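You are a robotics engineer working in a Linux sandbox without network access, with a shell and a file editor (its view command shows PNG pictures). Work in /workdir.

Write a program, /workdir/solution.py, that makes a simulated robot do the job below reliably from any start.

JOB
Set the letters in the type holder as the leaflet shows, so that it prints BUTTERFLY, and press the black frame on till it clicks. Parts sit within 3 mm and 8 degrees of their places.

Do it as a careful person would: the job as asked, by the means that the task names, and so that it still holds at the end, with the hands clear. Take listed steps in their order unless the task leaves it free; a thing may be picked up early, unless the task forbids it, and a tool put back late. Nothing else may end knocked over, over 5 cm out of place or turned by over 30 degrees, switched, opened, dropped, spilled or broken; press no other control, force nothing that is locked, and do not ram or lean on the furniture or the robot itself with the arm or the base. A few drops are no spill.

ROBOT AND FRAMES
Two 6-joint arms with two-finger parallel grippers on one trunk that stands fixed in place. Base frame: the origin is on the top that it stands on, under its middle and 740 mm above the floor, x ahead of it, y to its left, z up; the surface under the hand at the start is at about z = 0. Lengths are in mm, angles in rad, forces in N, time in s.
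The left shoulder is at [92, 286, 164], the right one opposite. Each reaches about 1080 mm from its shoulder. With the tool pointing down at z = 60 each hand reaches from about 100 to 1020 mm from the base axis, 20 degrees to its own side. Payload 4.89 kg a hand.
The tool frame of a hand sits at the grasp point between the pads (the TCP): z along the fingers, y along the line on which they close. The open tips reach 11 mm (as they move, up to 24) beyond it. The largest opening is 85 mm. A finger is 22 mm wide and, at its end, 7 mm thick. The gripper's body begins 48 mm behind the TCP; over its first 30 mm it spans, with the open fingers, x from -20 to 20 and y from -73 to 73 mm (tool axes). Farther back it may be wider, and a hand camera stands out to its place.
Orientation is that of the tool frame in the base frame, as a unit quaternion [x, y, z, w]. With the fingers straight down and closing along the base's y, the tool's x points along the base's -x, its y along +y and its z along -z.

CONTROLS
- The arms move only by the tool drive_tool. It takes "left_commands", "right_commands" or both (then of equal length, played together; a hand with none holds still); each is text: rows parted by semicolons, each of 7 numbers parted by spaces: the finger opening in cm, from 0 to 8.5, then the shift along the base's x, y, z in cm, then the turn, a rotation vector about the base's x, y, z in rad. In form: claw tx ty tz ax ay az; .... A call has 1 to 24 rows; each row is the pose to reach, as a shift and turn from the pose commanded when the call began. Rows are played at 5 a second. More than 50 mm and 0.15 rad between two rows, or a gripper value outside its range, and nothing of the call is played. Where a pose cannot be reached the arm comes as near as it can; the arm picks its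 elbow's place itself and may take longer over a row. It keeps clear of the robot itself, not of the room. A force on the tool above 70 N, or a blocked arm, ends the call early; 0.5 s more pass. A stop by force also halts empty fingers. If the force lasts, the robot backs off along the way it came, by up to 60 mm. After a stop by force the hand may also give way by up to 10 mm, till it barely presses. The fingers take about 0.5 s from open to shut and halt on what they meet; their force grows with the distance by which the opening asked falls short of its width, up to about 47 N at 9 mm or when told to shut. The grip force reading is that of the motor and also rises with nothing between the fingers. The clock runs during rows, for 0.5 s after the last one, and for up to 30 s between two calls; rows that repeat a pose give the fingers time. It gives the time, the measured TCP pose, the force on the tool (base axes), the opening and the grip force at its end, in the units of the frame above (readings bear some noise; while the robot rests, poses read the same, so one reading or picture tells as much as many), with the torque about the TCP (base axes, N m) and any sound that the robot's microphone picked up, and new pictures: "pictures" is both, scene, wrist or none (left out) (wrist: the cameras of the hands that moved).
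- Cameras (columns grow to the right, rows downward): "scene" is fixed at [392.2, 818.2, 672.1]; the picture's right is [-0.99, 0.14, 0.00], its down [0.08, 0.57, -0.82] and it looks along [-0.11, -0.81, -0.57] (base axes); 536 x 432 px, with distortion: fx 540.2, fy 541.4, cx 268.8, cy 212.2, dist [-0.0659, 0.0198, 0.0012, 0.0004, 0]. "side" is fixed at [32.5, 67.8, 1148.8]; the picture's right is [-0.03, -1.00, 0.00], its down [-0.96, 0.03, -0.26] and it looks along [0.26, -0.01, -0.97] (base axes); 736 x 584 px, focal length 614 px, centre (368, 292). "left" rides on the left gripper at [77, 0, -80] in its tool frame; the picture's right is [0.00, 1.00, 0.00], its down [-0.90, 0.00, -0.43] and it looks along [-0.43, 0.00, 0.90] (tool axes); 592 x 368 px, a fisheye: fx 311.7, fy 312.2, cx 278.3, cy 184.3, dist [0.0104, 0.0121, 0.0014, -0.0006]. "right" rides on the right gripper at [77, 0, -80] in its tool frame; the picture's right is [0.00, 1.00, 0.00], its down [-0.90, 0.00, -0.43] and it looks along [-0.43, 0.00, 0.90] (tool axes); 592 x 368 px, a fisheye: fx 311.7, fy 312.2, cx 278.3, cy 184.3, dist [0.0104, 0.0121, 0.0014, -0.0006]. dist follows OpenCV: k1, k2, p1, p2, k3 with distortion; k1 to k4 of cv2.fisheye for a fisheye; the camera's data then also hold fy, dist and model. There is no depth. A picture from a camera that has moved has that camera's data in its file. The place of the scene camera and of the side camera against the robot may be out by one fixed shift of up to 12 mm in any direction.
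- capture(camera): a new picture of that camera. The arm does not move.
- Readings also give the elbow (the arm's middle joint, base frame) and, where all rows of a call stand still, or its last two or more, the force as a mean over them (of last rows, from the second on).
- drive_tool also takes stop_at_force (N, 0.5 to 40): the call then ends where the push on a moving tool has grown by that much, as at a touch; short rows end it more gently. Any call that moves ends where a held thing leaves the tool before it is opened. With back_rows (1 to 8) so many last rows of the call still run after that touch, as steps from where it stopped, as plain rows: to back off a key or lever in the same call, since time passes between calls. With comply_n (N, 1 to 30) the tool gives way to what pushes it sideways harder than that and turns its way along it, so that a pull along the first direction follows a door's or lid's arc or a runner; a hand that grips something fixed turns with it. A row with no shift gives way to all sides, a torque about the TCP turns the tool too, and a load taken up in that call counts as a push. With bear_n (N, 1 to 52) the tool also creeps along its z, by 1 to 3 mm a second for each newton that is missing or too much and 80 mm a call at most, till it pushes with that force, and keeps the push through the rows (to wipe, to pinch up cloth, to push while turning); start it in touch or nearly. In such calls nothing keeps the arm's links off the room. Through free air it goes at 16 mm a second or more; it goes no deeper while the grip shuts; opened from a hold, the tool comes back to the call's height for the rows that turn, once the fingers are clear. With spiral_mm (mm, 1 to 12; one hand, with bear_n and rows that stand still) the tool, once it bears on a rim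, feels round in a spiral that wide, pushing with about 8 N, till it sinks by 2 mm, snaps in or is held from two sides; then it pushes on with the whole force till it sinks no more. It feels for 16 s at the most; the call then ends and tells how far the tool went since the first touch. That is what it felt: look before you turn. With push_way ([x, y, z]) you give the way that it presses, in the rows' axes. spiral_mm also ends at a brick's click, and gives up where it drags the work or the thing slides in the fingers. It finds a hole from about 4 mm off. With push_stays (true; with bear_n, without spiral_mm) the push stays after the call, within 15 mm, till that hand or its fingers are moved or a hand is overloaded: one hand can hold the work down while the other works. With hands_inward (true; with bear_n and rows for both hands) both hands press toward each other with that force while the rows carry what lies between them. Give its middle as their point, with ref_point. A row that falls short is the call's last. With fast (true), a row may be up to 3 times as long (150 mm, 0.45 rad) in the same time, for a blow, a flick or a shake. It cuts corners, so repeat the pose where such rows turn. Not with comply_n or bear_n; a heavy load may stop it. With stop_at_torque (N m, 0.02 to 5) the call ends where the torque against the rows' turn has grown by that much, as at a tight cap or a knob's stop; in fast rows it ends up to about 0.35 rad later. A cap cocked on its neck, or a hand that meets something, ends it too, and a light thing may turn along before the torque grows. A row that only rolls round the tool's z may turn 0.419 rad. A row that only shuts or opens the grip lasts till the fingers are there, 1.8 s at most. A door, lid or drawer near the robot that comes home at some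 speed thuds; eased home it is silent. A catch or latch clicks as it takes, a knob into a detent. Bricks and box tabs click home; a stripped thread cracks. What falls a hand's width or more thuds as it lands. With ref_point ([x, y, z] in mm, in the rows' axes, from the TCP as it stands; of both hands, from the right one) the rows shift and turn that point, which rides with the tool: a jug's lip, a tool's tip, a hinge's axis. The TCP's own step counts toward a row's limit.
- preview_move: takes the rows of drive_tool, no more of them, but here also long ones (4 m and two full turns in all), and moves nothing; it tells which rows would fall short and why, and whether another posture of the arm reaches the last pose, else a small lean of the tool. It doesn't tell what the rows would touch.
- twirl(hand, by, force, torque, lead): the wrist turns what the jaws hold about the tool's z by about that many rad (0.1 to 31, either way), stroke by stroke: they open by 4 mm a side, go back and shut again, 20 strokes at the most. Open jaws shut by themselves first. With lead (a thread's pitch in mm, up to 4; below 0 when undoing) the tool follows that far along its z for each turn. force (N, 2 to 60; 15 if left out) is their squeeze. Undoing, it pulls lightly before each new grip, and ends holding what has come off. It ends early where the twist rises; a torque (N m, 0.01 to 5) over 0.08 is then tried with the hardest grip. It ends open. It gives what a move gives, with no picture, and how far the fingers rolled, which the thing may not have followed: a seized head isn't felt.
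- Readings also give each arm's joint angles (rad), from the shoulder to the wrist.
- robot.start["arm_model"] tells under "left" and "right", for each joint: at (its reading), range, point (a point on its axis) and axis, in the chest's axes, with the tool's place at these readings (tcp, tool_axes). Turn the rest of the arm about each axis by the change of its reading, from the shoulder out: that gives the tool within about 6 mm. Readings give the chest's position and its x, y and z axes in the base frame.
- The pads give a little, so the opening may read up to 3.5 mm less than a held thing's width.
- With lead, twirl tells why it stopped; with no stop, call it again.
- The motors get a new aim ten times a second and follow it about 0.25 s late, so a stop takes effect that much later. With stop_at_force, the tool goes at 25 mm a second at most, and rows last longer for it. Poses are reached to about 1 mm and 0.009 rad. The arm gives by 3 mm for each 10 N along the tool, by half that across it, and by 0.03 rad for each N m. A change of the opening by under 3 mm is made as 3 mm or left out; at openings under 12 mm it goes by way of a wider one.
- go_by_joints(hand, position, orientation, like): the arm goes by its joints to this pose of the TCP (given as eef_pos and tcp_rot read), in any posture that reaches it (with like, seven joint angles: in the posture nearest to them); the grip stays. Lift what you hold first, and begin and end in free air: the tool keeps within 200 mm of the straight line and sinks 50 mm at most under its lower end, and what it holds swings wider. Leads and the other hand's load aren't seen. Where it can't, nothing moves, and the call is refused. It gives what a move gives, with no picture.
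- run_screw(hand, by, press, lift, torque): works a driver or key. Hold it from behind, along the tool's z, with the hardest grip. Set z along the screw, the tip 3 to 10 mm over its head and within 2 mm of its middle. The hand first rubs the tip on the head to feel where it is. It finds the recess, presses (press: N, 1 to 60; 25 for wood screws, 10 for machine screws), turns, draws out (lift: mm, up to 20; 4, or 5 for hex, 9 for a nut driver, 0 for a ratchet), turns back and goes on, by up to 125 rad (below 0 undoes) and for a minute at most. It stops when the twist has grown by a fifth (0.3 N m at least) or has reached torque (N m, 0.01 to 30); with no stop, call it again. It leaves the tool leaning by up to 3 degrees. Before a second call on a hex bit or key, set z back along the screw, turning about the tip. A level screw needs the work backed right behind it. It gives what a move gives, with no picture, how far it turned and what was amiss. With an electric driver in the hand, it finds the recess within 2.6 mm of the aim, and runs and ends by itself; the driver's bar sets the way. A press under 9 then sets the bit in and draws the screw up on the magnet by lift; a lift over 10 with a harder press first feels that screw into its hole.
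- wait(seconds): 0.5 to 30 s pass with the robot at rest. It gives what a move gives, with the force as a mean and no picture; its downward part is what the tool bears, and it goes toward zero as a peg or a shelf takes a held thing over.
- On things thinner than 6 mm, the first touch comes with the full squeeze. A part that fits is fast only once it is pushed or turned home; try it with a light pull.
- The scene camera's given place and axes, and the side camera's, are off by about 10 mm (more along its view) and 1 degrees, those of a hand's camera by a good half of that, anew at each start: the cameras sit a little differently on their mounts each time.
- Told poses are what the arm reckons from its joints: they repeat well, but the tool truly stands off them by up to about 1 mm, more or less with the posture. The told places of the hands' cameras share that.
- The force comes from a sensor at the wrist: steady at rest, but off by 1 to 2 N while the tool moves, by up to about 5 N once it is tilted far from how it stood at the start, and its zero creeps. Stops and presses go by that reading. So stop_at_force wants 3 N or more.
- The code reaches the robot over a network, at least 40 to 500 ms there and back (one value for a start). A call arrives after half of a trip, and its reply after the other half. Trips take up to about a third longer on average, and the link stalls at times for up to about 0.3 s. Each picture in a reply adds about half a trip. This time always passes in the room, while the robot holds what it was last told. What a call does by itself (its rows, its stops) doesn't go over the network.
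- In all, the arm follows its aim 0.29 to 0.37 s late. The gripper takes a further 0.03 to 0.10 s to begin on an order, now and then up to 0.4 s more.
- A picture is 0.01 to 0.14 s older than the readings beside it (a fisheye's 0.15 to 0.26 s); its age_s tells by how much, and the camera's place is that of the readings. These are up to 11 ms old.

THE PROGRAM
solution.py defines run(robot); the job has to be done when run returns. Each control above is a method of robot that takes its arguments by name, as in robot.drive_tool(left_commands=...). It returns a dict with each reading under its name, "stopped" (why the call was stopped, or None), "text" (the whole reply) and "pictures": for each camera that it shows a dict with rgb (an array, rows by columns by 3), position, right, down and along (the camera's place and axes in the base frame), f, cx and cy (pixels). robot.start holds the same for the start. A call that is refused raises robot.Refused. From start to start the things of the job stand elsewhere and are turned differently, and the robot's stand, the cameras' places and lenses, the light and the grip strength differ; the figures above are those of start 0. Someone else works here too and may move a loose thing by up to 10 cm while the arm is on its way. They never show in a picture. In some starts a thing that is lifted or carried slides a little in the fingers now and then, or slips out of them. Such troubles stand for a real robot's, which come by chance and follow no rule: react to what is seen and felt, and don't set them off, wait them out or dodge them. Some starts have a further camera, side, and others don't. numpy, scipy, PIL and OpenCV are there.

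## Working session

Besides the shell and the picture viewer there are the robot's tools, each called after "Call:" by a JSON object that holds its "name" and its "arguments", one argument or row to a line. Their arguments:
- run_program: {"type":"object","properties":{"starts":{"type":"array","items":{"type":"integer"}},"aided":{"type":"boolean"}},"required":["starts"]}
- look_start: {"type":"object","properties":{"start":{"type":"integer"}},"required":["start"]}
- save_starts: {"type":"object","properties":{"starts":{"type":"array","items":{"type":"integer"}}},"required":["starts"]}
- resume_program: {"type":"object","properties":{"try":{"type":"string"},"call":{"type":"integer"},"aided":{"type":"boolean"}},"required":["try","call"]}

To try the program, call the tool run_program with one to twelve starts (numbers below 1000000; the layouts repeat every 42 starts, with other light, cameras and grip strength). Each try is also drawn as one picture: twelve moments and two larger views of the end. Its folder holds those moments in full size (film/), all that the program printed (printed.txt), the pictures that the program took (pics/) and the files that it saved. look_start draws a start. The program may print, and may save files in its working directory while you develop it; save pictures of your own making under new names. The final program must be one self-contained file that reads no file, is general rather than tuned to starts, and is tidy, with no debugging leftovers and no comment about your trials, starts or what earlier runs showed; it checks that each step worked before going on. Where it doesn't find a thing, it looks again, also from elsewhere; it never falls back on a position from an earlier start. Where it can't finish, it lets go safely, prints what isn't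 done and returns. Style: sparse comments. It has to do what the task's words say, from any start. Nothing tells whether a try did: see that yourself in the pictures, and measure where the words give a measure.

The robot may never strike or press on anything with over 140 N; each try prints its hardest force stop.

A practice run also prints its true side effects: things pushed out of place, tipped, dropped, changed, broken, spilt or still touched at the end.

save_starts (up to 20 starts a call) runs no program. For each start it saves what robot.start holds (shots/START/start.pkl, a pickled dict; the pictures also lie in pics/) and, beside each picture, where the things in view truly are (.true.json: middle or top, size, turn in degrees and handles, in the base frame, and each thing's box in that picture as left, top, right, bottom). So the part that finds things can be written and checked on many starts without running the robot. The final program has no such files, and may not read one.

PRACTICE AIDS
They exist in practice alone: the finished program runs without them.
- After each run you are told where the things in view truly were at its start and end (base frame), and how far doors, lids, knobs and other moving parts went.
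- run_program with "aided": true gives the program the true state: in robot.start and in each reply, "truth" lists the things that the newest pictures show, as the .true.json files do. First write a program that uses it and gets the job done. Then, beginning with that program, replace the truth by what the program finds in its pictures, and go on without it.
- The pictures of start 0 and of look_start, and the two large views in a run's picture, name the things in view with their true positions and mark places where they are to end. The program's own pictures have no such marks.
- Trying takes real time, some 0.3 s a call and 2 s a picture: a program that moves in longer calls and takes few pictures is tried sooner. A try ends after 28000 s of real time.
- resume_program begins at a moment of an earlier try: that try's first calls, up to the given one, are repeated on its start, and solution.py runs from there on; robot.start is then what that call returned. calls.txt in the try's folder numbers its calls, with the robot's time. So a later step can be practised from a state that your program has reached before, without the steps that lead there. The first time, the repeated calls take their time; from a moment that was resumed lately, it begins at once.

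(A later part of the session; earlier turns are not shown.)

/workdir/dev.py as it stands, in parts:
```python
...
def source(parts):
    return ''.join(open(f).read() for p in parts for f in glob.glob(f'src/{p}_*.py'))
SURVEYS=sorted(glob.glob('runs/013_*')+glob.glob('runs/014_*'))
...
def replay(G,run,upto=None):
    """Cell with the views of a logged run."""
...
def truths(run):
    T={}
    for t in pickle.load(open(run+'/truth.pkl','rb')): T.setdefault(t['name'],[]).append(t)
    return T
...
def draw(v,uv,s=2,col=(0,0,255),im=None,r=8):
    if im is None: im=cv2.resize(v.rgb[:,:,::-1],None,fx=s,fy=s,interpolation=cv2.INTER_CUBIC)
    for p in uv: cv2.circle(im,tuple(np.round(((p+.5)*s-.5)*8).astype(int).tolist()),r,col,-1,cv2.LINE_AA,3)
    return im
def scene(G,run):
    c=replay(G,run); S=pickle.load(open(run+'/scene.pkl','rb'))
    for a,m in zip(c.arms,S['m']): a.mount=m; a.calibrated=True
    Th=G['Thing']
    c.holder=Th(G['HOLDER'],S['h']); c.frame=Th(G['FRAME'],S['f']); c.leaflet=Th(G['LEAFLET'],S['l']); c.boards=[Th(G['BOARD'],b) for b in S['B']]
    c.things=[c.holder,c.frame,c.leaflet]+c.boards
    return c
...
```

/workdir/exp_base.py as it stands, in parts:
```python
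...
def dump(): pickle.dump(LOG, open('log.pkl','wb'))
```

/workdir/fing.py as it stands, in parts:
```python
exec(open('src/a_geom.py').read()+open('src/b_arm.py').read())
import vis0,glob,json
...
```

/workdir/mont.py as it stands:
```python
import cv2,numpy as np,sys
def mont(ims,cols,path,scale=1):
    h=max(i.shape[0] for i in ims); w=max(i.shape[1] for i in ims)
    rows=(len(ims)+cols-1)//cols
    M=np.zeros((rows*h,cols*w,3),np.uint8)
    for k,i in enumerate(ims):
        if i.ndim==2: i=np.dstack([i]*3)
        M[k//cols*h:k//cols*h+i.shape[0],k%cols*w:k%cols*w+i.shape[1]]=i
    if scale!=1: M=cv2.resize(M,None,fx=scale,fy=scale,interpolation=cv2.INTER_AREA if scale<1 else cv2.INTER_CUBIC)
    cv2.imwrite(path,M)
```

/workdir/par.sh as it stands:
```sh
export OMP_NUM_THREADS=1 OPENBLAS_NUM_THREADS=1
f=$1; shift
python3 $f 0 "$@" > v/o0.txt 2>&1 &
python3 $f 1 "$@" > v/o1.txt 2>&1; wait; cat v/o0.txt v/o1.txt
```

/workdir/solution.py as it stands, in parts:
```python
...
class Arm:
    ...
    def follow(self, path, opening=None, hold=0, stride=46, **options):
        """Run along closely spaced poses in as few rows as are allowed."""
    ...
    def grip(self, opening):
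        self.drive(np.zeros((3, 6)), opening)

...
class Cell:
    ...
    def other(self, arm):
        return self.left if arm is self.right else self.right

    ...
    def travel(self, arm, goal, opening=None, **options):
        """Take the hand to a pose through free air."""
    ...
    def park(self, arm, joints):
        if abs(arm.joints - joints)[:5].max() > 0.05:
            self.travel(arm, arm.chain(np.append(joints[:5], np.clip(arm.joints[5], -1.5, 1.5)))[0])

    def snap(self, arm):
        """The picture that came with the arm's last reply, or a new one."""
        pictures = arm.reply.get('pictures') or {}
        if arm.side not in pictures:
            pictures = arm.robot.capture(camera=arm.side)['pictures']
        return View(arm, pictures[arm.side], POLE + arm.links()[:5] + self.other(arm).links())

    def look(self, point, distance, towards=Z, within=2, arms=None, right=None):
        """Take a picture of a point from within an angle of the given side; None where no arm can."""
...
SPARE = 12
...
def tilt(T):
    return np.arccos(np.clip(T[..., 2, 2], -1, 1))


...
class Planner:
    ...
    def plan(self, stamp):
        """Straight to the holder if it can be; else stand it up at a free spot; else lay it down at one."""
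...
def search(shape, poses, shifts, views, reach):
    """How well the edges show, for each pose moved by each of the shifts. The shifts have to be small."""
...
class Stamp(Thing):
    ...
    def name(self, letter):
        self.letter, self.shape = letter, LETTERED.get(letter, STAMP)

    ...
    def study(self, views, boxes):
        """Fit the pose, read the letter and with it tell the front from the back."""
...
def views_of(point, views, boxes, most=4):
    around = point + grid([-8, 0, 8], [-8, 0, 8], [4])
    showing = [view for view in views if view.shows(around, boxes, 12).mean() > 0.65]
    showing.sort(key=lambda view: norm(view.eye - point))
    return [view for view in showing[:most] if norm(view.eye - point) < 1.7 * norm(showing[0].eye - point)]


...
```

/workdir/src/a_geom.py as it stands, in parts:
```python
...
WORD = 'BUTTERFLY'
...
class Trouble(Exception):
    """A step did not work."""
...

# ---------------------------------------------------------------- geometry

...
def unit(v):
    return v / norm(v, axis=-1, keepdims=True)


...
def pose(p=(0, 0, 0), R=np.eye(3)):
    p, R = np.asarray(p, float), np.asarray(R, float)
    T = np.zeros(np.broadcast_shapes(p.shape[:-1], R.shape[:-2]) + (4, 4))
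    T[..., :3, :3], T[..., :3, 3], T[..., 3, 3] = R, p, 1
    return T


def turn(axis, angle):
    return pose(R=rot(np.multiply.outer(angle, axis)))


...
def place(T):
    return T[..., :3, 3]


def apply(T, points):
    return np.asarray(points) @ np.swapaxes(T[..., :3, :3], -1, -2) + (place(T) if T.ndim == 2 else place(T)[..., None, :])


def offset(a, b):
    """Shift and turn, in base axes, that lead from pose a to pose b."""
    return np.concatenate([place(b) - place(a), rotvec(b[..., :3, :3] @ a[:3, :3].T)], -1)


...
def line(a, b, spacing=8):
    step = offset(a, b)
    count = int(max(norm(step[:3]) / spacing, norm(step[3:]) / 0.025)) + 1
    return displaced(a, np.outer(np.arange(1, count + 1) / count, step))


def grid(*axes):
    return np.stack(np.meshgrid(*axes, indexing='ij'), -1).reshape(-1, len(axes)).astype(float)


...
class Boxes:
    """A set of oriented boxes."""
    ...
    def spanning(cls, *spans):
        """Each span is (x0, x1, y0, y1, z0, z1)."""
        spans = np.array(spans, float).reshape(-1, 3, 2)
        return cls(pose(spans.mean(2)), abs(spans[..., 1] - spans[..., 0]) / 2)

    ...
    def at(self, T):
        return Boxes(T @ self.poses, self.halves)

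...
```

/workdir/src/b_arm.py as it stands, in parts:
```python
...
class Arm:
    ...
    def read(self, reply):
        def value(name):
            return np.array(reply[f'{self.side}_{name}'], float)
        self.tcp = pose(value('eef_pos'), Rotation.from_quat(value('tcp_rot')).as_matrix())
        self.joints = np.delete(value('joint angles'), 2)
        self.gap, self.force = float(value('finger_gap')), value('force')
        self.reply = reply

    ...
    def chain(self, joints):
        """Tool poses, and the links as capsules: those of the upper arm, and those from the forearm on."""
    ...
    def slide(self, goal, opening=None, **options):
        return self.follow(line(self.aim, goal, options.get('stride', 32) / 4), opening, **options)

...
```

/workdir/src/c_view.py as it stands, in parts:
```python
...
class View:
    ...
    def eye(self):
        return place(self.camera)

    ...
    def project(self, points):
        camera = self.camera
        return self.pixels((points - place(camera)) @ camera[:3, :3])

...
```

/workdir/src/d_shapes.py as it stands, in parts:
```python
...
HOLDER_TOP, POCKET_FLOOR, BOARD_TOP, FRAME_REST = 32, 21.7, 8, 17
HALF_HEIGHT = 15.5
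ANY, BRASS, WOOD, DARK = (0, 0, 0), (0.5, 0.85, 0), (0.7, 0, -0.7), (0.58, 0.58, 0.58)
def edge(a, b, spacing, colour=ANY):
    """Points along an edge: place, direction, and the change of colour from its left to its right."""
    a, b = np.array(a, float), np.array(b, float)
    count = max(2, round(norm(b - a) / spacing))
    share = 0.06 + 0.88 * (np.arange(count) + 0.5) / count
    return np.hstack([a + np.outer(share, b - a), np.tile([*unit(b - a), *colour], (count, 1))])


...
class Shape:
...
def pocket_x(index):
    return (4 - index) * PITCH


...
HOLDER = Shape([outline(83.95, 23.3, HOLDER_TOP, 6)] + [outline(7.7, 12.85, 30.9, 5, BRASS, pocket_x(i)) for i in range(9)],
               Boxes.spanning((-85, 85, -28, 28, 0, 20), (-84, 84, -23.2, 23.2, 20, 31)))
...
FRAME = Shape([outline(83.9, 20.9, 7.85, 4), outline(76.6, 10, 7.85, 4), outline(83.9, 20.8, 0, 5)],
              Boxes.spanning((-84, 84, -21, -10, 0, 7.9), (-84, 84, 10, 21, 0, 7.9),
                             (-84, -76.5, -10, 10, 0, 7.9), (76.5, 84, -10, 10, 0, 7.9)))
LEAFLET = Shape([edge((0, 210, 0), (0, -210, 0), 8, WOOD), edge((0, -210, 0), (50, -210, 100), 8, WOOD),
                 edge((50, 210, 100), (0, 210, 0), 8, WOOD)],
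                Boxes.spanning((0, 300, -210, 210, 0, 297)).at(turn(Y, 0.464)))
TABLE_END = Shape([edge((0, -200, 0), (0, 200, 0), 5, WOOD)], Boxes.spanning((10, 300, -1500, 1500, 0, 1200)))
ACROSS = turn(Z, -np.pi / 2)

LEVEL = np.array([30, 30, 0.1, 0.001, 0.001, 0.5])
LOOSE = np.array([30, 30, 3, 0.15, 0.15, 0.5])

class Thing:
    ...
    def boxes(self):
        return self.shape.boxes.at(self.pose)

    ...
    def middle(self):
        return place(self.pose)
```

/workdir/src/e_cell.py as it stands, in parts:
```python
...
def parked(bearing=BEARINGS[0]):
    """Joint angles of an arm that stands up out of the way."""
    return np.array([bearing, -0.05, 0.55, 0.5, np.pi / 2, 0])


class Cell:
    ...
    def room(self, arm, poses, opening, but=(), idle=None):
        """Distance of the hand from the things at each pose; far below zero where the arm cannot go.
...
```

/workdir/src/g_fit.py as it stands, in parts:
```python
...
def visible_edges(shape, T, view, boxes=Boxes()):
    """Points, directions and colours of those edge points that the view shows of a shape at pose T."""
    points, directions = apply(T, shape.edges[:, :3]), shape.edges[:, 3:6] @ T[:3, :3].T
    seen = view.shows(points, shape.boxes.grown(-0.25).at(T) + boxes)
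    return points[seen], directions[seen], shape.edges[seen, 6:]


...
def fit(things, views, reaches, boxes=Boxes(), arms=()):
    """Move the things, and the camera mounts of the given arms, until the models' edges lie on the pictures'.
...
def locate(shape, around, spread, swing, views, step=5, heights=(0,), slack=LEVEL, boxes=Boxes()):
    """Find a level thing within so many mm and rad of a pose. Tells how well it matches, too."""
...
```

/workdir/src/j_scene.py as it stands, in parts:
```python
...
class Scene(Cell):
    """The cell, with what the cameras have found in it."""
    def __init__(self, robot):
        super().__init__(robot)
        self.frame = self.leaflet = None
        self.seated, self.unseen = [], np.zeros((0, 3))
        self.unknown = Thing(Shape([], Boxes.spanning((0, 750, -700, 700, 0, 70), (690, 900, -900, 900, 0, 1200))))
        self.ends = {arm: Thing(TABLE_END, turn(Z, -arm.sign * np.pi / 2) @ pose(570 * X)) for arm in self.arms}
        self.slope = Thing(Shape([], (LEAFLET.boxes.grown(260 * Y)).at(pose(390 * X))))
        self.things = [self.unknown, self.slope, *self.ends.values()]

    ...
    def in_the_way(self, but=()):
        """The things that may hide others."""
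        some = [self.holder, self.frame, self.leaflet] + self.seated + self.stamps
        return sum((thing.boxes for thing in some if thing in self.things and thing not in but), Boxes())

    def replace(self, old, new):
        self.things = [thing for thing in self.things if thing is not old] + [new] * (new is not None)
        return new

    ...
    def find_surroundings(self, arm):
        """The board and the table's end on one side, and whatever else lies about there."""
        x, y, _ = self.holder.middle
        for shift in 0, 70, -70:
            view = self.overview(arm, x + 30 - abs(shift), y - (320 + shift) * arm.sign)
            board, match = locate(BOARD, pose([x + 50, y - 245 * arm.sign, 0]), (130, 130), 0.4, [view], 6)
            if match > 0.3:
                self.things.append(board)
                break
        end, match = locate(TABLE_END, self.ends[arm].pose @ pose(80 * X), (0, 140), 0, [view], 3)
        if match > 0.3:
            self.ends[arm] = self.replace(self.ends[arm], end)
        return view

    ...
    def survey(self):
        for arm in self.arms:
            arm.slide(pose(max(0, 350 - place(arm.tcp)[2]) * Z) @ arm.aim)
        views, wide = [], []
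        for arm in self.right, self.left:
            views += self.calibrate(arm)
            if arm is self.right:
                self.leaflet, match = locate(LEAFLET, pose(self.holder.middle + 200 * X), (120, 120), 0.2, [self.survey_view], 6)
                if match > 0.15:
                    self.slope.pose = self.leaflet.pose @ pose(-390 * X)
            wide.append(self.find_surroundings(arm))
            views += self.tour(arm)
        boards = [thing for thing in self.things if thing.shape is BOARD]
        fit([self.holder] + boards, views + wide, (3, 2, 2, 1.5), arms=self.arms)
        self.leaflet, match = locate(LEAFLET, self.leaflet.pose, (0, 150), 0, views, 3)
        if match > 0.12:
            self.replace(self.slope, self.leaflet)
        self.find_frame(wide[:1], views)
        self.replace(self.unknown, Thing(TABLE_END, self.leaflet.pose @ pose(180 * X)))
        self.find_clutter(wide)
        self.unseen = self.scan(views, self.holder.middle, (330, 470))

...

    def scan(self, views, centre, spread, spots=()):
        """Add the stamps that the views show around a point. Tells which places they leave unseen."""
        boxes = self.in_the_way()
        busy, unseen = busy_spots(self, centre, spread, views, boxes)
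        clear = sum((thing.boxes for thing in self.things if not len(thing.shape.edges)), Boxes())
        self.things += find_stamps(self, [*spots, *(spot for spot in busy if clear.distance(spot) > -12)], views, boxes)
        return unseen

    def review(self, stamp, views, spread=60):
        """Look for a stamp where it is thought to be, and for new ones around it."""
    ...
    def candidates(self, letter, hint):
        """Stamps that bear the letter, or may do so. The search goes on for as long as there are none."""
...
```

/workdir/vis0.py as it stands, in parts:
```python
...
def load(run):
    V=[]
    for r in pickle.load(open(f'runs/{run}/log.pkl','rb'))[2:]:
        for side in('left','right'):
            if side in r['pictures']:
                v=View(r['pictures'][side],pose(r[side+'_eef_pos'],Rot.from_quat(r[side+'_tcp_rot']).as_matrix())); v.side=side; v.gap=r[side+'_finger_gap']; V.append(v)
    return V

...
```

```bash
cd /workdir && cat >> dev.py <<'EOF'
class End(BaseException): pass
class Replay:
    class Refused(Exception): pass
    def __init__(s,run,upto=None): s.log=pickle.load(open(run+'/log.pkl','rb'))[:upto]; s.start=s.log[0][2]; s.i=0
    def __getattr__(s,n):
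        def f(**k):
            s.i+=1
            if s.i>=len(s.log): raise End()
            if s.log[s.i][0]!=n: print('diverged',s.i); raise End()
            return s.log[s.i][2]
        return f
EOF
cat > t10.py <<'EOF'
from dev import *
exec(source('abcdefghij'))
s=Scene(Replay('runs/015_start49'))
for a in s.arms: a.slide(pose(max(0, 350 - place(a.tcp)[2]) * Z) @ a.aim)
a=s.left; print(a.joints, place(a.tcp)); g=a.chain(parked())[0]
for t in s.things:
    print([s.room(a,np.array([a.aim,g]),85,but=[x for x in s.things if x is not t])])
c=replay(globals(),'runs/015_start63'); ims=[]
for i,y,sg in ((4,-737,1),(15,543,-1)):
    for i,v in enumerate(c.views):
        if v.eye[2]>380 and abs(v.eye[1])>150 and v.arm.sign==sg: break
    T=turn(Z,-sg*np.pi/2)@pose([650,-350*sg*-1,0])
    e,m=locate(TABLE_END,T,(0,140),0,[v],3); print(i,v.eye,e.middle,m)
    ims.append(draw(v,v.project(visible_edges(TABLE_END,e.pose,v)[0]),1.5))
mont(ims,2,'v/a.png')
EOF
python3 t10.py
```

```text
[-1.32 -0.25  1.77  1.53  1.57 -1.32] [285.2 763.3 350.8]
[array([40., 40.])]
[array([40., 40.])]
[array([-180.34,   40.  ])]
[array([40., 40.])]
4 [ 347.12 -417.43  400.34] [ 350. -767.    0.] 0.0
15 [347.37 223.15 400.17] [350.   577.61  -0.  ] 0.0011784457538277571
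```

View /workdir/v/a.png

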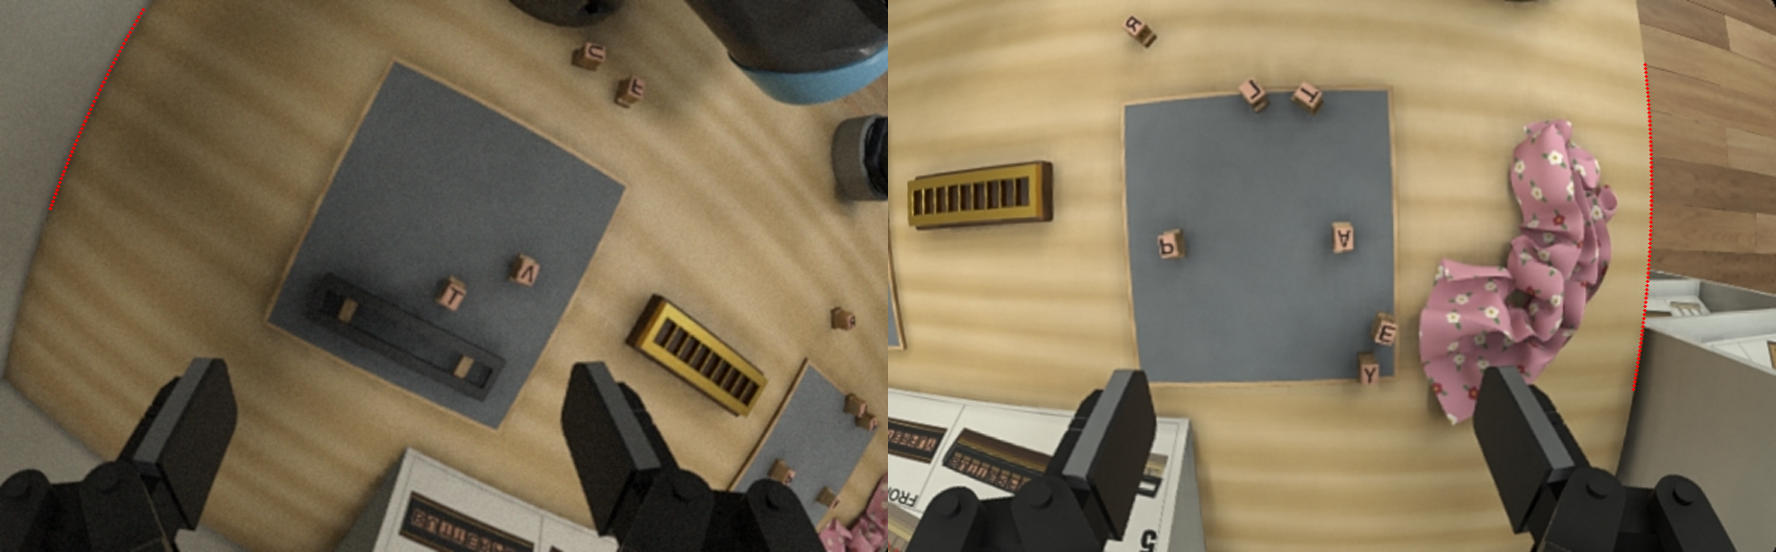

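```bash
cd /workdir && python3 - <<'EOF'
p='src/d_shapes.py'; s=open(p).read()
s=s.replace("TABLE_END = Shape([edge((0, -200, 0), (0, 200, 0), 5, WOOD)], Boxes.spanning((10, 300, -1500, 1500, 0, 1200)))",
"TABLE_END = edge((0, -200, 0), (0, 200, 0), 5, -np.array(WOOD))\nWALL = Shape([TABLE_END], Boxes.spanning((0, 300, -1500, 1500, 0, 1200)))\nSHELF = Shape([TABLE_END], Boxes.spanning((0, 600, -1500, 1500, 0, 280)))")
open(p,'w').write(s)
p='src/j_scene.py'; s=open(p).read()
s=s.replace("{arm: Thing(TABLE_END, turn(Z, -arm.sign * np.pi / 2) @ pose(570 * X)) for arm in self.arms}","{self.right: Thing(WALL, ACROSS @ pose(570 * X)), self.left: Thing(SHELF, inv(ACROSS) @ pose(570 * X))}")
s=s.replace("locate(TABLE_END, self.ends[arm].pose @ pose(80 * X), (0, 140), 0, [view], 3)","locate(self.ends[arm].shape, pose([x, y, 0]) @ self.ends[arm].pose @ pose(80 * X), (0, 130), 0, [view], 3)")
s=s.replace("Thing(TABLE_END, self.leaflet.pose","Thing(WALL, self.leaflet.pose")
open(p,'w').write(s)
EOF
cat > t10.py <<'EOF'
from dev import *
exec(source('abcdefghij'))
for run in SURVEYS[int(sys.argv[1])::2]:
    c=scene(globals(),run); lf=truths(run)['stamp leaflet'][0]; T=pose([*lf['centre'][:2],0])@turn(Z,np.radians(lf['yaw']+90))@pose(-96*X)
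    R=[v for v in c.views if v.arm is c.right]; L=[v for v in c.views if v.arm is c.left]; V=R[2:12]+L[1:11]
    l,m=locate(LEAFLET, pose(c.holder.middle + 200 * X), (120, 120), 0.2, [c.views[1]], 6); e0=offset(T,l.pose)[[0,1,5]]
    l,m2=locate(LEAFLET, l.pose, (0, 150), 0, V, 3)
    out=[]
    for sh,a,v in ((WALL,ACROSS,R[0]),(SHELF,inv(ACROSS),L[0])):
        e,me=locate(sh,pose(c.holder.middle)@a@pose(650*X),(0,130),0,[v],3); out+=[e.middle[1]-c.holder.middle[1],me]
    print(run[-2:],e0,round(m,2),offset(T,l.pose)[[0,1,5]],round(m2,2),round(fit([Thing(LEAFLET,T)],V,(4,3,2)),2),np.array(out))
EOF
bash par.sh t10.py
```

```text
43 [ 0.32  0.59 -0.  ] 0.26 [ 3.16  0.01 -0.  ] 0.24 0.24 [-649.01    0.22  682.25    0.06]
49 [ 0.26 -0.7  -0.01] 0.3 [ 3.26  1.41 -0.01] 0.28 0.28 [-648.83    0.24  673.79    0.03]
55 [  1.27 -12.27  -0.  ] 0.24 [4.4  0.42 0.  ] 0.22 0.22 [-650.43    0.19  675.46    0.09]
63 [ 1.33 47.79 -0.  ] 0.19 [ 3.68  0.72 -0.01] 0.16 0.16 [-647.94    0.26  677.6     0.09]
65 [ 0.19  0.55 -0.  ] 0.27 [ 3.02 -0.29 -0.  ] 0.19 0.19 [-649.08    0.19  672.09    0.05]
77 [ 1.67 19.77 -0.  ] 0.21 [ 2.74 -0.45  0.01] 0.11 0.11 [-648.49    0.26  673.89    0.06]
45 [ 1.04  0.26 -0.01] 0.24 [ 3.36  0.9  -0.01] 0.26 0.26 [-648.51    0.31  677.7     0.09]
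52 [  1.03 -29.18  -0.01] 0.21 [ 3.2  -0.69 -0.  ] 0.24 0.24 [-648.79    0.18  677.66    0.09]
61 [ 0.38  0.09 -0.  ] 0.26 [ 2.83  0.57 -0.  ] 0.26 0.26 [-647.91    0.3   675.38    0.07]
64 [ 0.76  0.2  -0.  ] 0.25 [ 2.63  0.73 -0.  ] 0.27 0.27 [-647.07    0.31  676.8     0.07]
73 [0.84 1.55 0.  ] 0.28 [ 3.53  1.35 -0.  ] 0.31 0.31 [-648.67    0.33  671.09    0.09]
82 [ 0.03 18.8   0.  ] 0.21 [ 3.3 -0.5  0. ] 0.22 0.22 [-648.39    0.24  668.71    0.06]
```

```bash
cd /workdir && python3 - <<'EOF'
p='src/d_shapes.py'; s=open(p).read()
a=s.index("LEAFLET = "); b=s.index("ACROSS =")
s=s[:a]+'''LEAFLET = Shape([edge((0, 210, 0), (0, -210, 0), 8), edge((0, -210, 0), (50, -210, 100), 8), edge((50, 210, 100), (0, 210, 0), 8)],
                Boxes.spanning((0, 300, -210, 210, -3, 297)).at(turn(Y, 0.464)))
TABLE_END = edge((0, -200, 0), (0, 200, 0), 5)
WALL = Shape([TABLE_END], Boxes.spanning((5, 300, -1500, 1500, 0, 1200)))
SHELF = Shape([TABLE_END], Boxes.spanning((5, 600, -1500, 1500, 0, 280)))
'''+s[b:]
s=s.replace("LOOSE = np.array","NEARLY_LEVEL = np.array([30, 30, 1, 0.004, 0.004, 0.5])\nLOOSE = np.array")
open(p,'w').write(s)
p='src/j_scene.py'; s=open(p).read()
s=s.replace("self.leaflet, match = locate(LEAFLET, self.leaflet.pose, (0, 150), 0, views, 3)\n        if match > 0.12:",
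"self.leaflet, match = locate(LEAFLET, pose((self.holder.middle - self.leaflet.middle) * Y) @ self.leaflet.pose, (0, 120), 0, views, 3)\n        if match > 0.25:")
s=s.replace("""                if match > 0.15:
""","""                if match > 0.25:
""")
s=s.replace("""    def scan(self""","""    def seat(self, index):
        return self.holder.pose @ pose([pocket_x(index), 0, POCKET_FLOOR + HALF_HEIGHT])

    def follow_holder(self, view, spread, swing, hidden=Boxes()):
        \"\"\"Measure the holder anew, and carry its stamps along. Tells whether it was seen.\"\"\"
        level = pose(self.holder.middle * [1, 1, 0]) @ turn(Z, yaw(self.holder.pose))
        hidden = hidden + self.in_the_way([self.holder] + self.seated)
        if spread:
            level = locate(HOLDER, level, (spread, spread), swing, [view], 2 + spread / 50, boxes=hidden)[0].pose
        holder = Thing(HOLDER, level, NEARLY_LEVEL)
        change = level @ inv(self.holder.pose)
        match = fit([holder], [view], (3, 2, 1.5), sum((stamp.boxes.at(change) for stamp in self.seated), hidden))
        note('holder', match, offset(self.holder.pose, holder.pose))  # dev
        if match > 0.4:
            self.holder = self.replace(self.holder, holder)
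            for index, stamp in enumerate(self.seated):
                stamp.pose = self.seat(index)
        return match > 0.4

    def recover_holder(self, arm):
        for shift in 0 * Y, 90 * Y, -90 * Y:
            view = self.look(self.holder.middle + shift + 30 * Z, 260, arms=[arm])
            if view and self.follow_holder(view, 130, 0.8):
                return
        raise Trouble('the holder is not to be seen')

    def scan(self""")
open(p,'w').write(s)
p='src/a_geom.py'; s=open(p).read()
s=s.replace('''def apply(T''','''def yaw(T):
    return np.arctan2(T[1, 0], T[0, 0])


def apply(T''')
s=s.replace('''# ---------------------------------------------------------------- geometry''','''class Lost(Trouble):
    """A thing is not where it should be."""

    def __init__(self, where):
        super().__init__('a thing is not where it should be')
        self.where = where


# ---------------------------------------------------------------- geometry''')
open(p,'w').write(s)
EOF
cat > src/k_job.py <<'EOF'
# ---------------------------------------------------------------- the job

SQUEEZE = 9
HELD = np.array([2, 2, 1, 0.04, 0.04, 0.02])
NUDGES = [(0, 0), (0.9, 0), (-0.9, 0), (0, 0.9), (0, -0.9), (1.4, 1), (-1.4, -1), (1.4, -1), (-1.4, 1)]


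class Job:
    def __init__(self, robot):
        self.scene = Scene(robot)
        self.planner = Planner(self.scene)
        self.held = self.width = None

    # ---- holding things

    def creep(self, arm, goal, force=6, **options):
        """Move slowly until something is touched. Tells whether it was."""
        return bool(arm.slide(goal, stride=2, stop_at_force=force, **options))

    def close_on(self, arm, thing, grip, width):
        arm.grip(width - SQUEEZE)
        note('gap', arm.gap)  # dev
        if abs(arm.gap - width + 1) > 3:
            arm.grip(width + SPARE)
            return False
        self.scene.replace(thing, None)
        self.held, self.width = inv(grip), width
        self.scene.load = thing.shape.boxes.at(self.held)
        return True

    def let_go(self, arm):
        self.scene.load, self.held = Boxes(), None
        arm.grip(self.width + SPARE)

    def check_hold(self, arm):
        if arm.gap < self.width - 5:
            self.let_go(arm)
            raise Lost(place(arm.tcp))

    def carry(self, arm, goal, **options):
        try:
            self.scene.travel(arm, goal, **options)
        except Trouble:
            arm.grip(arm.opening)
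            self.check_hold(arm)
            raise
        self.check_hold(arm)

    def guide(self, arm, goal, **options):
        """A straight move with a load that should touch nothing."""
        stopped = arm.slide(goal, stop_at_force=12, **options)
        if stopped:
            note('guide', stopped)  # dev
            arm.grip(arm.opening)
        self.check_hold(arm)
        return stopped

    def measure_hold(self, shape, view):
        """See how the load sits in the fingers."""
        T = view.tool @ self.held
        shifts = grid([0], np.arange(-8, 9), np.arange(-10, 7)) @ view.tool[:3, :3].T[[1, 0, 2]]
        poses = T @ turn(Y, np.linspace(-0.3, 0.3, 13)) if shape is not FRAME else T[None]
        scores = search(shape, poses, shifts, [view], 2) - 0.004 * norm(shifts, axis=1)
        i, j = np.unravel_index(np.argmax(scores), scores.shape)
        guesses = [Thing(shape, T, HELD), Thing(shape, pose(shifts[j]) @ poses[i], HELD)]
        matches = [fit([guess], [view], (3, 2, 1.5)) for guess in guesses]
        best = int(matches[1] > matches[0] + 0.04)
        note('hold', np.array(matches), offset(T, guesses[best].pose))  # dev
        if matches[best] > 0.3:
            self.held = inv(view.tool) @ guesses[best].pose
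            self.scene.load = shape.boxes.at(self.held)

    # ---- the stamps

    def choose(self, stamps):
        stamps = sorted(stamps, key=lambda stamp: (len(stamp.failed), tilt(stamp.pose) > 0.6, -stamp.merit))
        for stamp in stamps:
            grasp = self.planner.plan(stamp)
            if grasp:
                return stamp, grasp
        raise Trouble('no arm can take the stamp')

    def pick(self, stamp, grasp):
        """Take a stamp after a last look at it. Gives None if that look calls for a new plan."""
        scene, arm, opening = self.scene, grasp.arm, grasp.width + SPARE
        scene.park(scene.other(arm), grasp.idle)
        scene.travel(arm, pose(grasp.away) @ stamp.pose @ grasp.grip, opening, hold=2, pictures='wrist')
        view = scene.snap(arm)
        seen = scene.review(stamp, [view]) if views_of(stamp.middle, [view], scene.in_the_way([stamp])) else stamp
        if seen is None:
            raise Lost(stamp.middle)
        change = offset(stamp.pose, seen.pose)
        note('seen', seen.letter, seen.match, seen.likeness, change)  # dev
        if seen.letter != stamp.letter or norm(change[3:]) > 0.25:
            return None
        tool = seen.pose @ grasp.grip
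        if scene.room(arm, line(pose(grasp.away) @ tool, tool), opening, [seen]).min() < 0.5:
            seen.failed.add(grasp.name)
            return None
        stopped = arm.follow(np.concatenate([line(arm.aim, pose(0.6 * grasp.away) @ tool), line(pose(0.6 * grasp.away) @ tool, tool)]),
                             stride=10, stop_at_force=8)
        if stopped or not self.close_on(arm, seen, grasp.grip, grasp.width):
            arm.slide(pose(grasp.away) @ tool)
            raise Trouble(stopped or 'the grip missed')
        self.source = seen.pose, grasp.away
        self.guide(arm, pose(grasp.away) @ tool)
        return seen

    def put_down(self, stamp, arm, stand, away):
        self.carry(arm, pose(away) @ stand @ inv(self.held), hold=2, pictures='wrist')
        self.measure_hold(stamp.shape, self.scene.snap(arm))
        tool = stand @ inv(self.held)
        if not self.guide(arm, pose(5 * unit(away)) @ tool):
            self.creep(arm, pose(-3 * Z) @ tool, 4)
        self.check_hold(arm)
        stamp.pose = stamp.expected = pose((place(arm.tcp) - place(tool)) * [1, 1, 0]) @ stand
        self.let_go(arm)
        self.scene.things.append(stamp)
        arm.slide(pose(away) @ arm.aim)

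    def sight_holder(self, arm, over):
        """Bring the load over the holder, wherever that stands now."""
        scene = self.scene
        for _ in range(3):
            before = scene.holder.middle
            self.carry(arm, scene.holder.pose @ over @ inv(self.held), hold=2, pictures='wrist')
            view = scene.snap(arm)
            if not scene.follow_holder(view, 40, 0.1, scene.load.at(view.tool)):
                scene.recover_holder(arm)
            if norm(scene.holder.middle - before) < 8:
                return view
        raise Trouble('the holder does not stay in its place')

    def insert(self, stamp, arm, index):
        scene = self.scene
        view = self.sight_holder(arm, pose([pocket_x(max(index, 4)), 0, 82]))
        self.measure_hold(stamp.shape, view)
        for nudge in NUDGES:
            if nudge in NUDGES[::5]:
                arm.slide(pose((place(scene.seat(index)) - place(arm.aim @ self.held)) * [1, 1, 0]) @ arm.aim)
                stopped = self.guide(arm, pose(15 * Z) @ scene.seat(index) @ inv(self.held), hold=2, pictures='wrist')
                view = scene.snap(arm)
                if stopped or not scene.follow_holder(view, 0, 0, scene.load.at(view.tool)):
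                    self.guide(arm, pose(45 * Z) @ arm.aim)
                    raise Trouble(stopped or 'the holder has moved')
                self.measure_hold(stamp.shape, view)
            seated = scene.seat(index) @ pose([*nudge, 0]) @ inv(self.held)
            arm.slide(pose(13 * Z) @ seated)
            self.creep(arm, pose(-2 * Z) @ seated)
            self.check_hold(arm)
            left = apply(inv(scene.seat(index)), apply(arm.tcp @ self.held, -HALF_HEIGHT * Z)) + HALF_HEIGHT * Z
            note('down', nudge, left, arm.force)  # dev
            if left[2] < 4:
                break
            arm.slide(pose(13 * Z) @ seated)
        else:
            self.guide(arm, pose(45 * Z) @ arm.aim)
            raise Trouble('the stamp does not go in')
        self.let_go(arm)
        arm.slide(pose(55 * Z) @ arm.aim, hold=2, pictures='wrist')
        view = scene.snap(arm)
        scene.follow_holder(view, 0, 0, stamp.shape.boxes.at(scene.seat(index)))
        if not self.sits(index, view):
            raise Lost(place(scene.seat(index)))
        stamp.pose = scene.seat(index)
        scene.seated.append(stamp)
        scene.things.append(stamp)

    def sits(self, index, view):
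        seat = self.scene.seat(index)
        stamp = Stamp(seat, HELD)
        stamp.study([view], self.scene.in_the_way(self.scene.seated[index:index + 1]))
        miss = offset(seat, stamp.pose)
        note('sits', stamp.letter, stamp.match, stamp.likeness, miss)  # dev
        return stamp.letter == WORD[index] and norm(miss[:3]) < 3 and norm(miss[3:]) < 0.14

    def set_letter(self, index):
        hint = None
        for _ in range(16):
            stamp, grasp = self.choose(self.scene.candidates(WORD[index], hint))
            note('>', WORD[index], stamp.letter, stamp.middle, round(np.degrees(tilt(stamp.pose))), grasp.name, grasp.stand is not None and place(grasp.stand))  # dev
            hint, held = None, None
            try:
                held = self.pick(stamp, grasp)
                if held and grasp.stand is None:
                    return self.insert(held, grasp.arm, index)
                if held:
                    held.failed = set()
                    self.put_down(held, grasp.arm, grasp.stand, grasp.stand_away)
            except Lost as lost:
                note('lost', lost.where)  # dev
                hint = lost.where
            except Trouble as trouble:
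                note('trouble', trouble)  # dev
                stamp.failed.add(grasp.name)
                if self.held is not None:
                    self.put_down(held, grasp.arm, *self.source)
        raise Trouble('too many attempts')

    def work(self):
        self.scene.survey()
        note('survey', self.scene.holder.middle, self.scene.frame and self.scene.frame.middle, self.scene.leaflet in self.scene.things, ''.join(s.letter or '?' for s in self.scene.stamps))  # dev
        for index in range(len(WORD)):
            self.set_letter(index)
            checkpoint(self, index)  # dev


def run(robot):
    Job(robot).work()
EOF
cat > dev_log.py <<'EOF'

import pickle as _pk, time as _time, traceback as _tb
np.set_printoptions(suppress=True, precision=2, linewidth=200)
_notes = []; _tap = [None]
def note(*a):
    t = _tap[0]; clock = next((r['clock'] for _, _, r in t.log[::-1] if 'clock' in r), 0) if t else 0
    _notes.append('%d %.0fs ' % (len(t.log) - 1 if t else 0, clock) + ' '.join('%.2f' % x if isinstance(x, (float, np.floating)) else str(x) for x in a))
    open('notes.txt', 'w').write('\n'.join(_notes) + '\n')
def checkpoint(job, name):
    s = job.scene
    state = dict(things=[(type(t).__name__, next((k for k, v in globals().items() if v is t.shape), None), t.shape.boxes.poses, t.shape.boxes.halves,
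                          {k: v for k, v in vars(t).items() if k != 'shape'}, t in s.seated, t is s.holder, t is s.frame, t is s.leaflet) for t in s.things],
                 mounts=[a.mount for a in s.arms], aims=[a.aim for a in s.arms], openings=[a.opening for a in s.arms], call=len(_tap[0].log) - 1)
    _pk.dump(state, open(f'state_{name}.pkl', 'wb'))
def restore(job, path):
    s = job.scene; st = _pk.load(open(path, 'rb')); s.things = []
    for cls, shape, P, H, d, seated, holder, frame, leaflet in st['things']:
        t = object.__new__(globals()[cls]); vars(t).update(d)
        t.shape = globals()[shape] if shape and cls == 'Thing' else Shape([], Boxes(P, H))
        if cls == 'Stamp':
            t.name(t.letter); t.slack = LEVEL if (t.slack == LEVEL).all() else t.slack
        s.things.append(t)
        if seated: s.seated.append(t)
        if holder: s.holder = t
        if frame: s.frame = t
        if leaflet: s.leaflet = t
    for a, m, aim, o in zip(s.arms, st['mounts'], st['aims'], st['openings']): a.mount, a.aim, a.opening = m, aim, o
class _Tap:
    def __init__(s, r): s._r = r; s.log = [('start', {}, r.start)]
    def __getattr__(s, n):
        a = getattr(s._r, n)
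        if n in ('start', 'Refused'): return a
        def f(*p, **k):
            rep = a(*p, **k); s.log.append((n, k, rep))
            if rep.get('stopped') and 'stop_at_force' not in k: note('STOP', rep['stopped'])
            return rep
        return f
_run = run
def run(robot):
    t = _tap[0] = _Tap(robot); t0 = _time.time()
    try: _run(t)
    except Exception: note(_tb.format_exc()); print(_tb.format_exc()[-400:])
    finally:
        _pk.dump(t.log, open('log.pkl', 'wb')); print('calls', len(t.log), 'real', round(_time.time() - t0), 'cpu', round(_time.process_time()))
EOF
cat > build.sh <<'EOF'
cat src/[a-z]_*.py "$@" dev_log.py > solution.py; python3 -c "import solution"
EOF
bash build.sh; bash par.sh t10.py | cut -c1-120
```

```text
43 [ 0.76  0.32 -0.  ] 0.73 [1.77 0.46 0.01] 0.52 0.75 [-651.21    0.44  678.95    0.84]
49 [ 0.57 -0.32 -0.  ] 0.73 [ 3.52  0.78 -0.01] 0.57 0.73 [-650.4     0.52  678.02    0.84]
55 [  2.02 -12.27  -0.  ] 0.78 [ 5.44 -1.94  0.  ] 0.65 0.71 [-652.57    0.55  679.2     0.85]
63 [ 2.04 47.79 -0.  ] 0.73 [5.48 0.54 0.  ] 0.7 0.53 [-650.04    0.63  680.29    0.82]
65 [ 0.56  0.3  -0.  ] 0.74 [ 3.73 -1.1  -0.  ] 0.66 0.71 [-657.11    0.37  679.79    0.87]
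77 [ 2.19 19.95 -0.  ] 0.79 [ 5.08 -0.17 -0.  ] 0.7 0.68 [-651.      0.62  679.83    0.83]
45 [ 1.85  0.21 -0.  ] 0.73 [ 4.52  0.72 -0.01] 0.78 0.7 [-651.26    0.53  678.98    0.81]
52 [  1.83 -29.18  -0.01] 0.8 [ 4.84 -0.84 -0.  ] 0.73 0.59 [-657.44    0.42  679.05    0.85]
61 [ 1.24  0.69 -0.  ] 0.72 [ 4.01  0.37 -0.  ] 0.74 0.6 [-650.91    0.57  678.31    0.84]
64 [ 1.55  0.2  -0.  ] 0.79 [ 3.62  0.87 -0.  ] 0.81 0.81 [-649.48    0.58  679.39    0.81]
73 [1.48 2.3  0.  ] 0.8 [4.42 2.09 0.  ] 0.74 0.7 [-650.46    0.69  678.26    0.86]
82 [ 0.48 18.81  0.  ] 0.78 [ 4.37 -0.35  0.  ] 0.75 0.64 [-650.67    0.68  677.92    0.86]
```

Call:
{"name": "run_program", "arguments": {
  "starts": [0,49]
}}

```text
start 0: the program ran to its end; ended at 635 s after 226 calls; force stops 0; side effects: none; picture: runs/016_start0/film.png
truly, at the start (base frame, mm): letter b stamp middle [331.0, 268.0, 23.0], turned -110.0 degrees; letter u stamp middle [222.0, -466.0, 15.0], turned -95.0 degrees; letter t stamp middle [207.0, 110.0, 7.0], turned -178.0 degrees; letter t stamp middle [325.0, -237.0, 23.0], turned -92.0 degrees; letter e stamp middle [323.0, 144.0, 23.0], turned -92.0 degrees; letter r stamp middle [209.0, 61.0, 7.0], turned 6.0 degrees; letter f stamp middle [174.0, -232.0, 15.0], turned -49.0 degrees; letter l stamp middle [119.0, 35.0, 15.0], turned -146.0 degrees; letter y stamp middle [498.0, 44.0, 15.0], turned -158.0 degrees; clamp frame middle [458.0, -330.0, 21.0], turned -88.0 degrees; stamp leaflet middle [629.0, -109.0, 133.0], turned -90.0 degrees; letter v stamp middle [361.0, -273.0, 23.0], turned -83.0 degrees; floral fabric middle [387.0, 430.0, 24.0], its own corners [[320.0, 520.0, 5.0], [261.0, 424.0, 0.0], [400.0, 341.0,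 26.0], [510.0, 343.0, 1.0]], 23% lying open; type holder middle [317.0, -97.0, 16.0], turned -90.0 degrees; type board middle [378.0, -333.0, 9.0], turned -88.0 degrees; letter a stamp middle [357.0, 228.0, 23.0], turned -90.0 degrees
truly, at the end (base frame, mm): letter b stamp middle [316.0, -165.0, 37.0], turned -90.0 degrees; letter u stamp middle [316.0, -149.0, 37.0], turned -90.0 degrees; letter t stamp middle [315.0, -114.0, 37.0], turned -90.0 degrees; letter t stamp middle [316.0, -132.0, 37.0], turned -89.0 degrees; letter e stamp middle [315.0, -96.0, 37.0], turned -89.0 degrees; letter r stamp middle [315.0, -80.0, 37.0], turned -89.0 degrees; letter f stamp middle [315.0, -62.0, 37.0], turned -89.0 degrees; letter l stamp middle [314.0, -46.0, 37.0], turned -89.0 degrees; letter y stamp middle [314.0, -28.0, 37.0], turned -90.0 degrees; clamp frame middle [458.0, -330.0, 21.0], turned -88.0 degrees; type holder middle [315.0, -97.0, 16.0], turned -89.0 degrees; letter p stamp middle [357.0, 88.0, 23.0], turned -83.0 degrees; letter board middle [357.0, 158.0, 4.0], turned -90.0 degrees; letter v stamp middle [361.0, -273.0, 23.0], turned -83.0 degrees; letter a stamp middle [357.0, 228.0, 23.0], turned -90.0 degrees; stamp leaflet middle [629.0, -109.0, 133.0], turned -90.0 degrees
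calls 227 real 658 cpu 104

start 49: the program ran to its end; ended at 1272 s after 412 calls; force stops 0; side effects: none; picture: runs/016_start49/film.png
truly, at the start (base frame, mm): letter b stamp middle [228.0, 353.0, 23.0], turned -116.0 degrees; letter u stamp middle [56.0, -225.0, 15.0], turned 80.0 degrees; letter t stamp middle [182.0, 265.0, 23.0], turned -159.0 degrees; letter t stamp middle [369.0, -133.0, 23.0], turned -12.0 degrees; letter e stamp middle [347.0, 214.0, 23.0], turned 109.0 degrees; letter r stamp middle [94.0, 283.0, 11.0], turned -96.0 degrees; letter f stamp middle [79.0, -113.0, 15.0], turned 140.0 degrees; letter l stamp middle [174.0, 334.0, 23.0], turned 101.0 degrees; letter y stamp middle [437.0, 297.0, 11.0], turned 92.0 degrees; clamp frame middle [323.0, -228.0, 21.0], turned -89.0 degrees; stamp leaflet middle [522.0, 8.0, 133.0], turned -89.0 degrees; floral fabric middle [287.0, 580.0, 24.0], its own corners [[220.0, 670.0, 5.0], [161.0, 574.0, 0.0], [300.0, 491.0, 26.0], [410.0, 493.0, 1.0]], 23% lying open; type holder middle [217.0, 53.0, 16.0], turned -90.0 degrees; letter p stamp middle [270.0, 222.0, 23.0], turned -81.0 degrees; journal leaflet middle [489.0, 989.0, 93.0], turned -90.0 degrees; letter v stamp middle [227.0, -170.0, 23.0], turned -84.0 degrees
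truly, at the end (base frame, mm): letter b stamp middle [216.0, -14.0, 37.0], turned -91.0 degrees; letter u stamp middle [217.0, 2.0, 37.0], turned -90.0 degrees; letter t stamp middle [217.0, 37.0, 37.0], turned -90.0 degrees; letter t stamp middle [217.0, 20.0, 37.0], turned -90.0 degrees; letter e stamp middle [217.0, 54.0, 37.0], turned -90.0 degrees; letter r stamp middle [94.0, 283.0, 11.0], turned -96.0 degrees; letter f stamp middle [79.0, -113.0, 15.0], turned 140.0 degrees; letter l stamp middle [174.0, 334.0, 23.0], turned 101.0 degrees; letter y stamp middle [437.0, 297.0, 11.0], turned 92.0 degrees; clamp frame middle [323.0, -228.0, 21.0], turned -89.0 degrees; floral fabric middle [287.0, 580.0, 24.0], its own corners [[220.0, 670.0, 5.0], [161.0, 574.0, 0.0], [300.0, 491.0, 26.0], [410.0, 493.0, 1.0]], 23% lying open; letter a stamp middle [267.0, 362.0, 23.0], turned -88.0 degrees; letter board middle [269.0, 292.0, 4.0], turned -88.0 degrees; letter p stamp middle [270.0, 222.0, 23.0], turned -81.0 degrees
ne 1527, in work
    self.set_letter(index)
    ~~~~~~~~~~~~~~~^^^^^^^
  File "solution.py", line 1503, in set_letter
    stamp, grasp = self.choose(self.scene.candidates(WORD[index], hint))
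                   ~~~~~~~~~~~^^^^^^^^^^^^^^^^^^^^^^^^^^^^^^^^^^^^^^^^^^
  File "solution.py", line 1404, in choose
    raise Trouble('no arm can take the stamp')
<run_path>.Trouble: no arm can take the stamp

calls 413 real 1322 cpu 277
```

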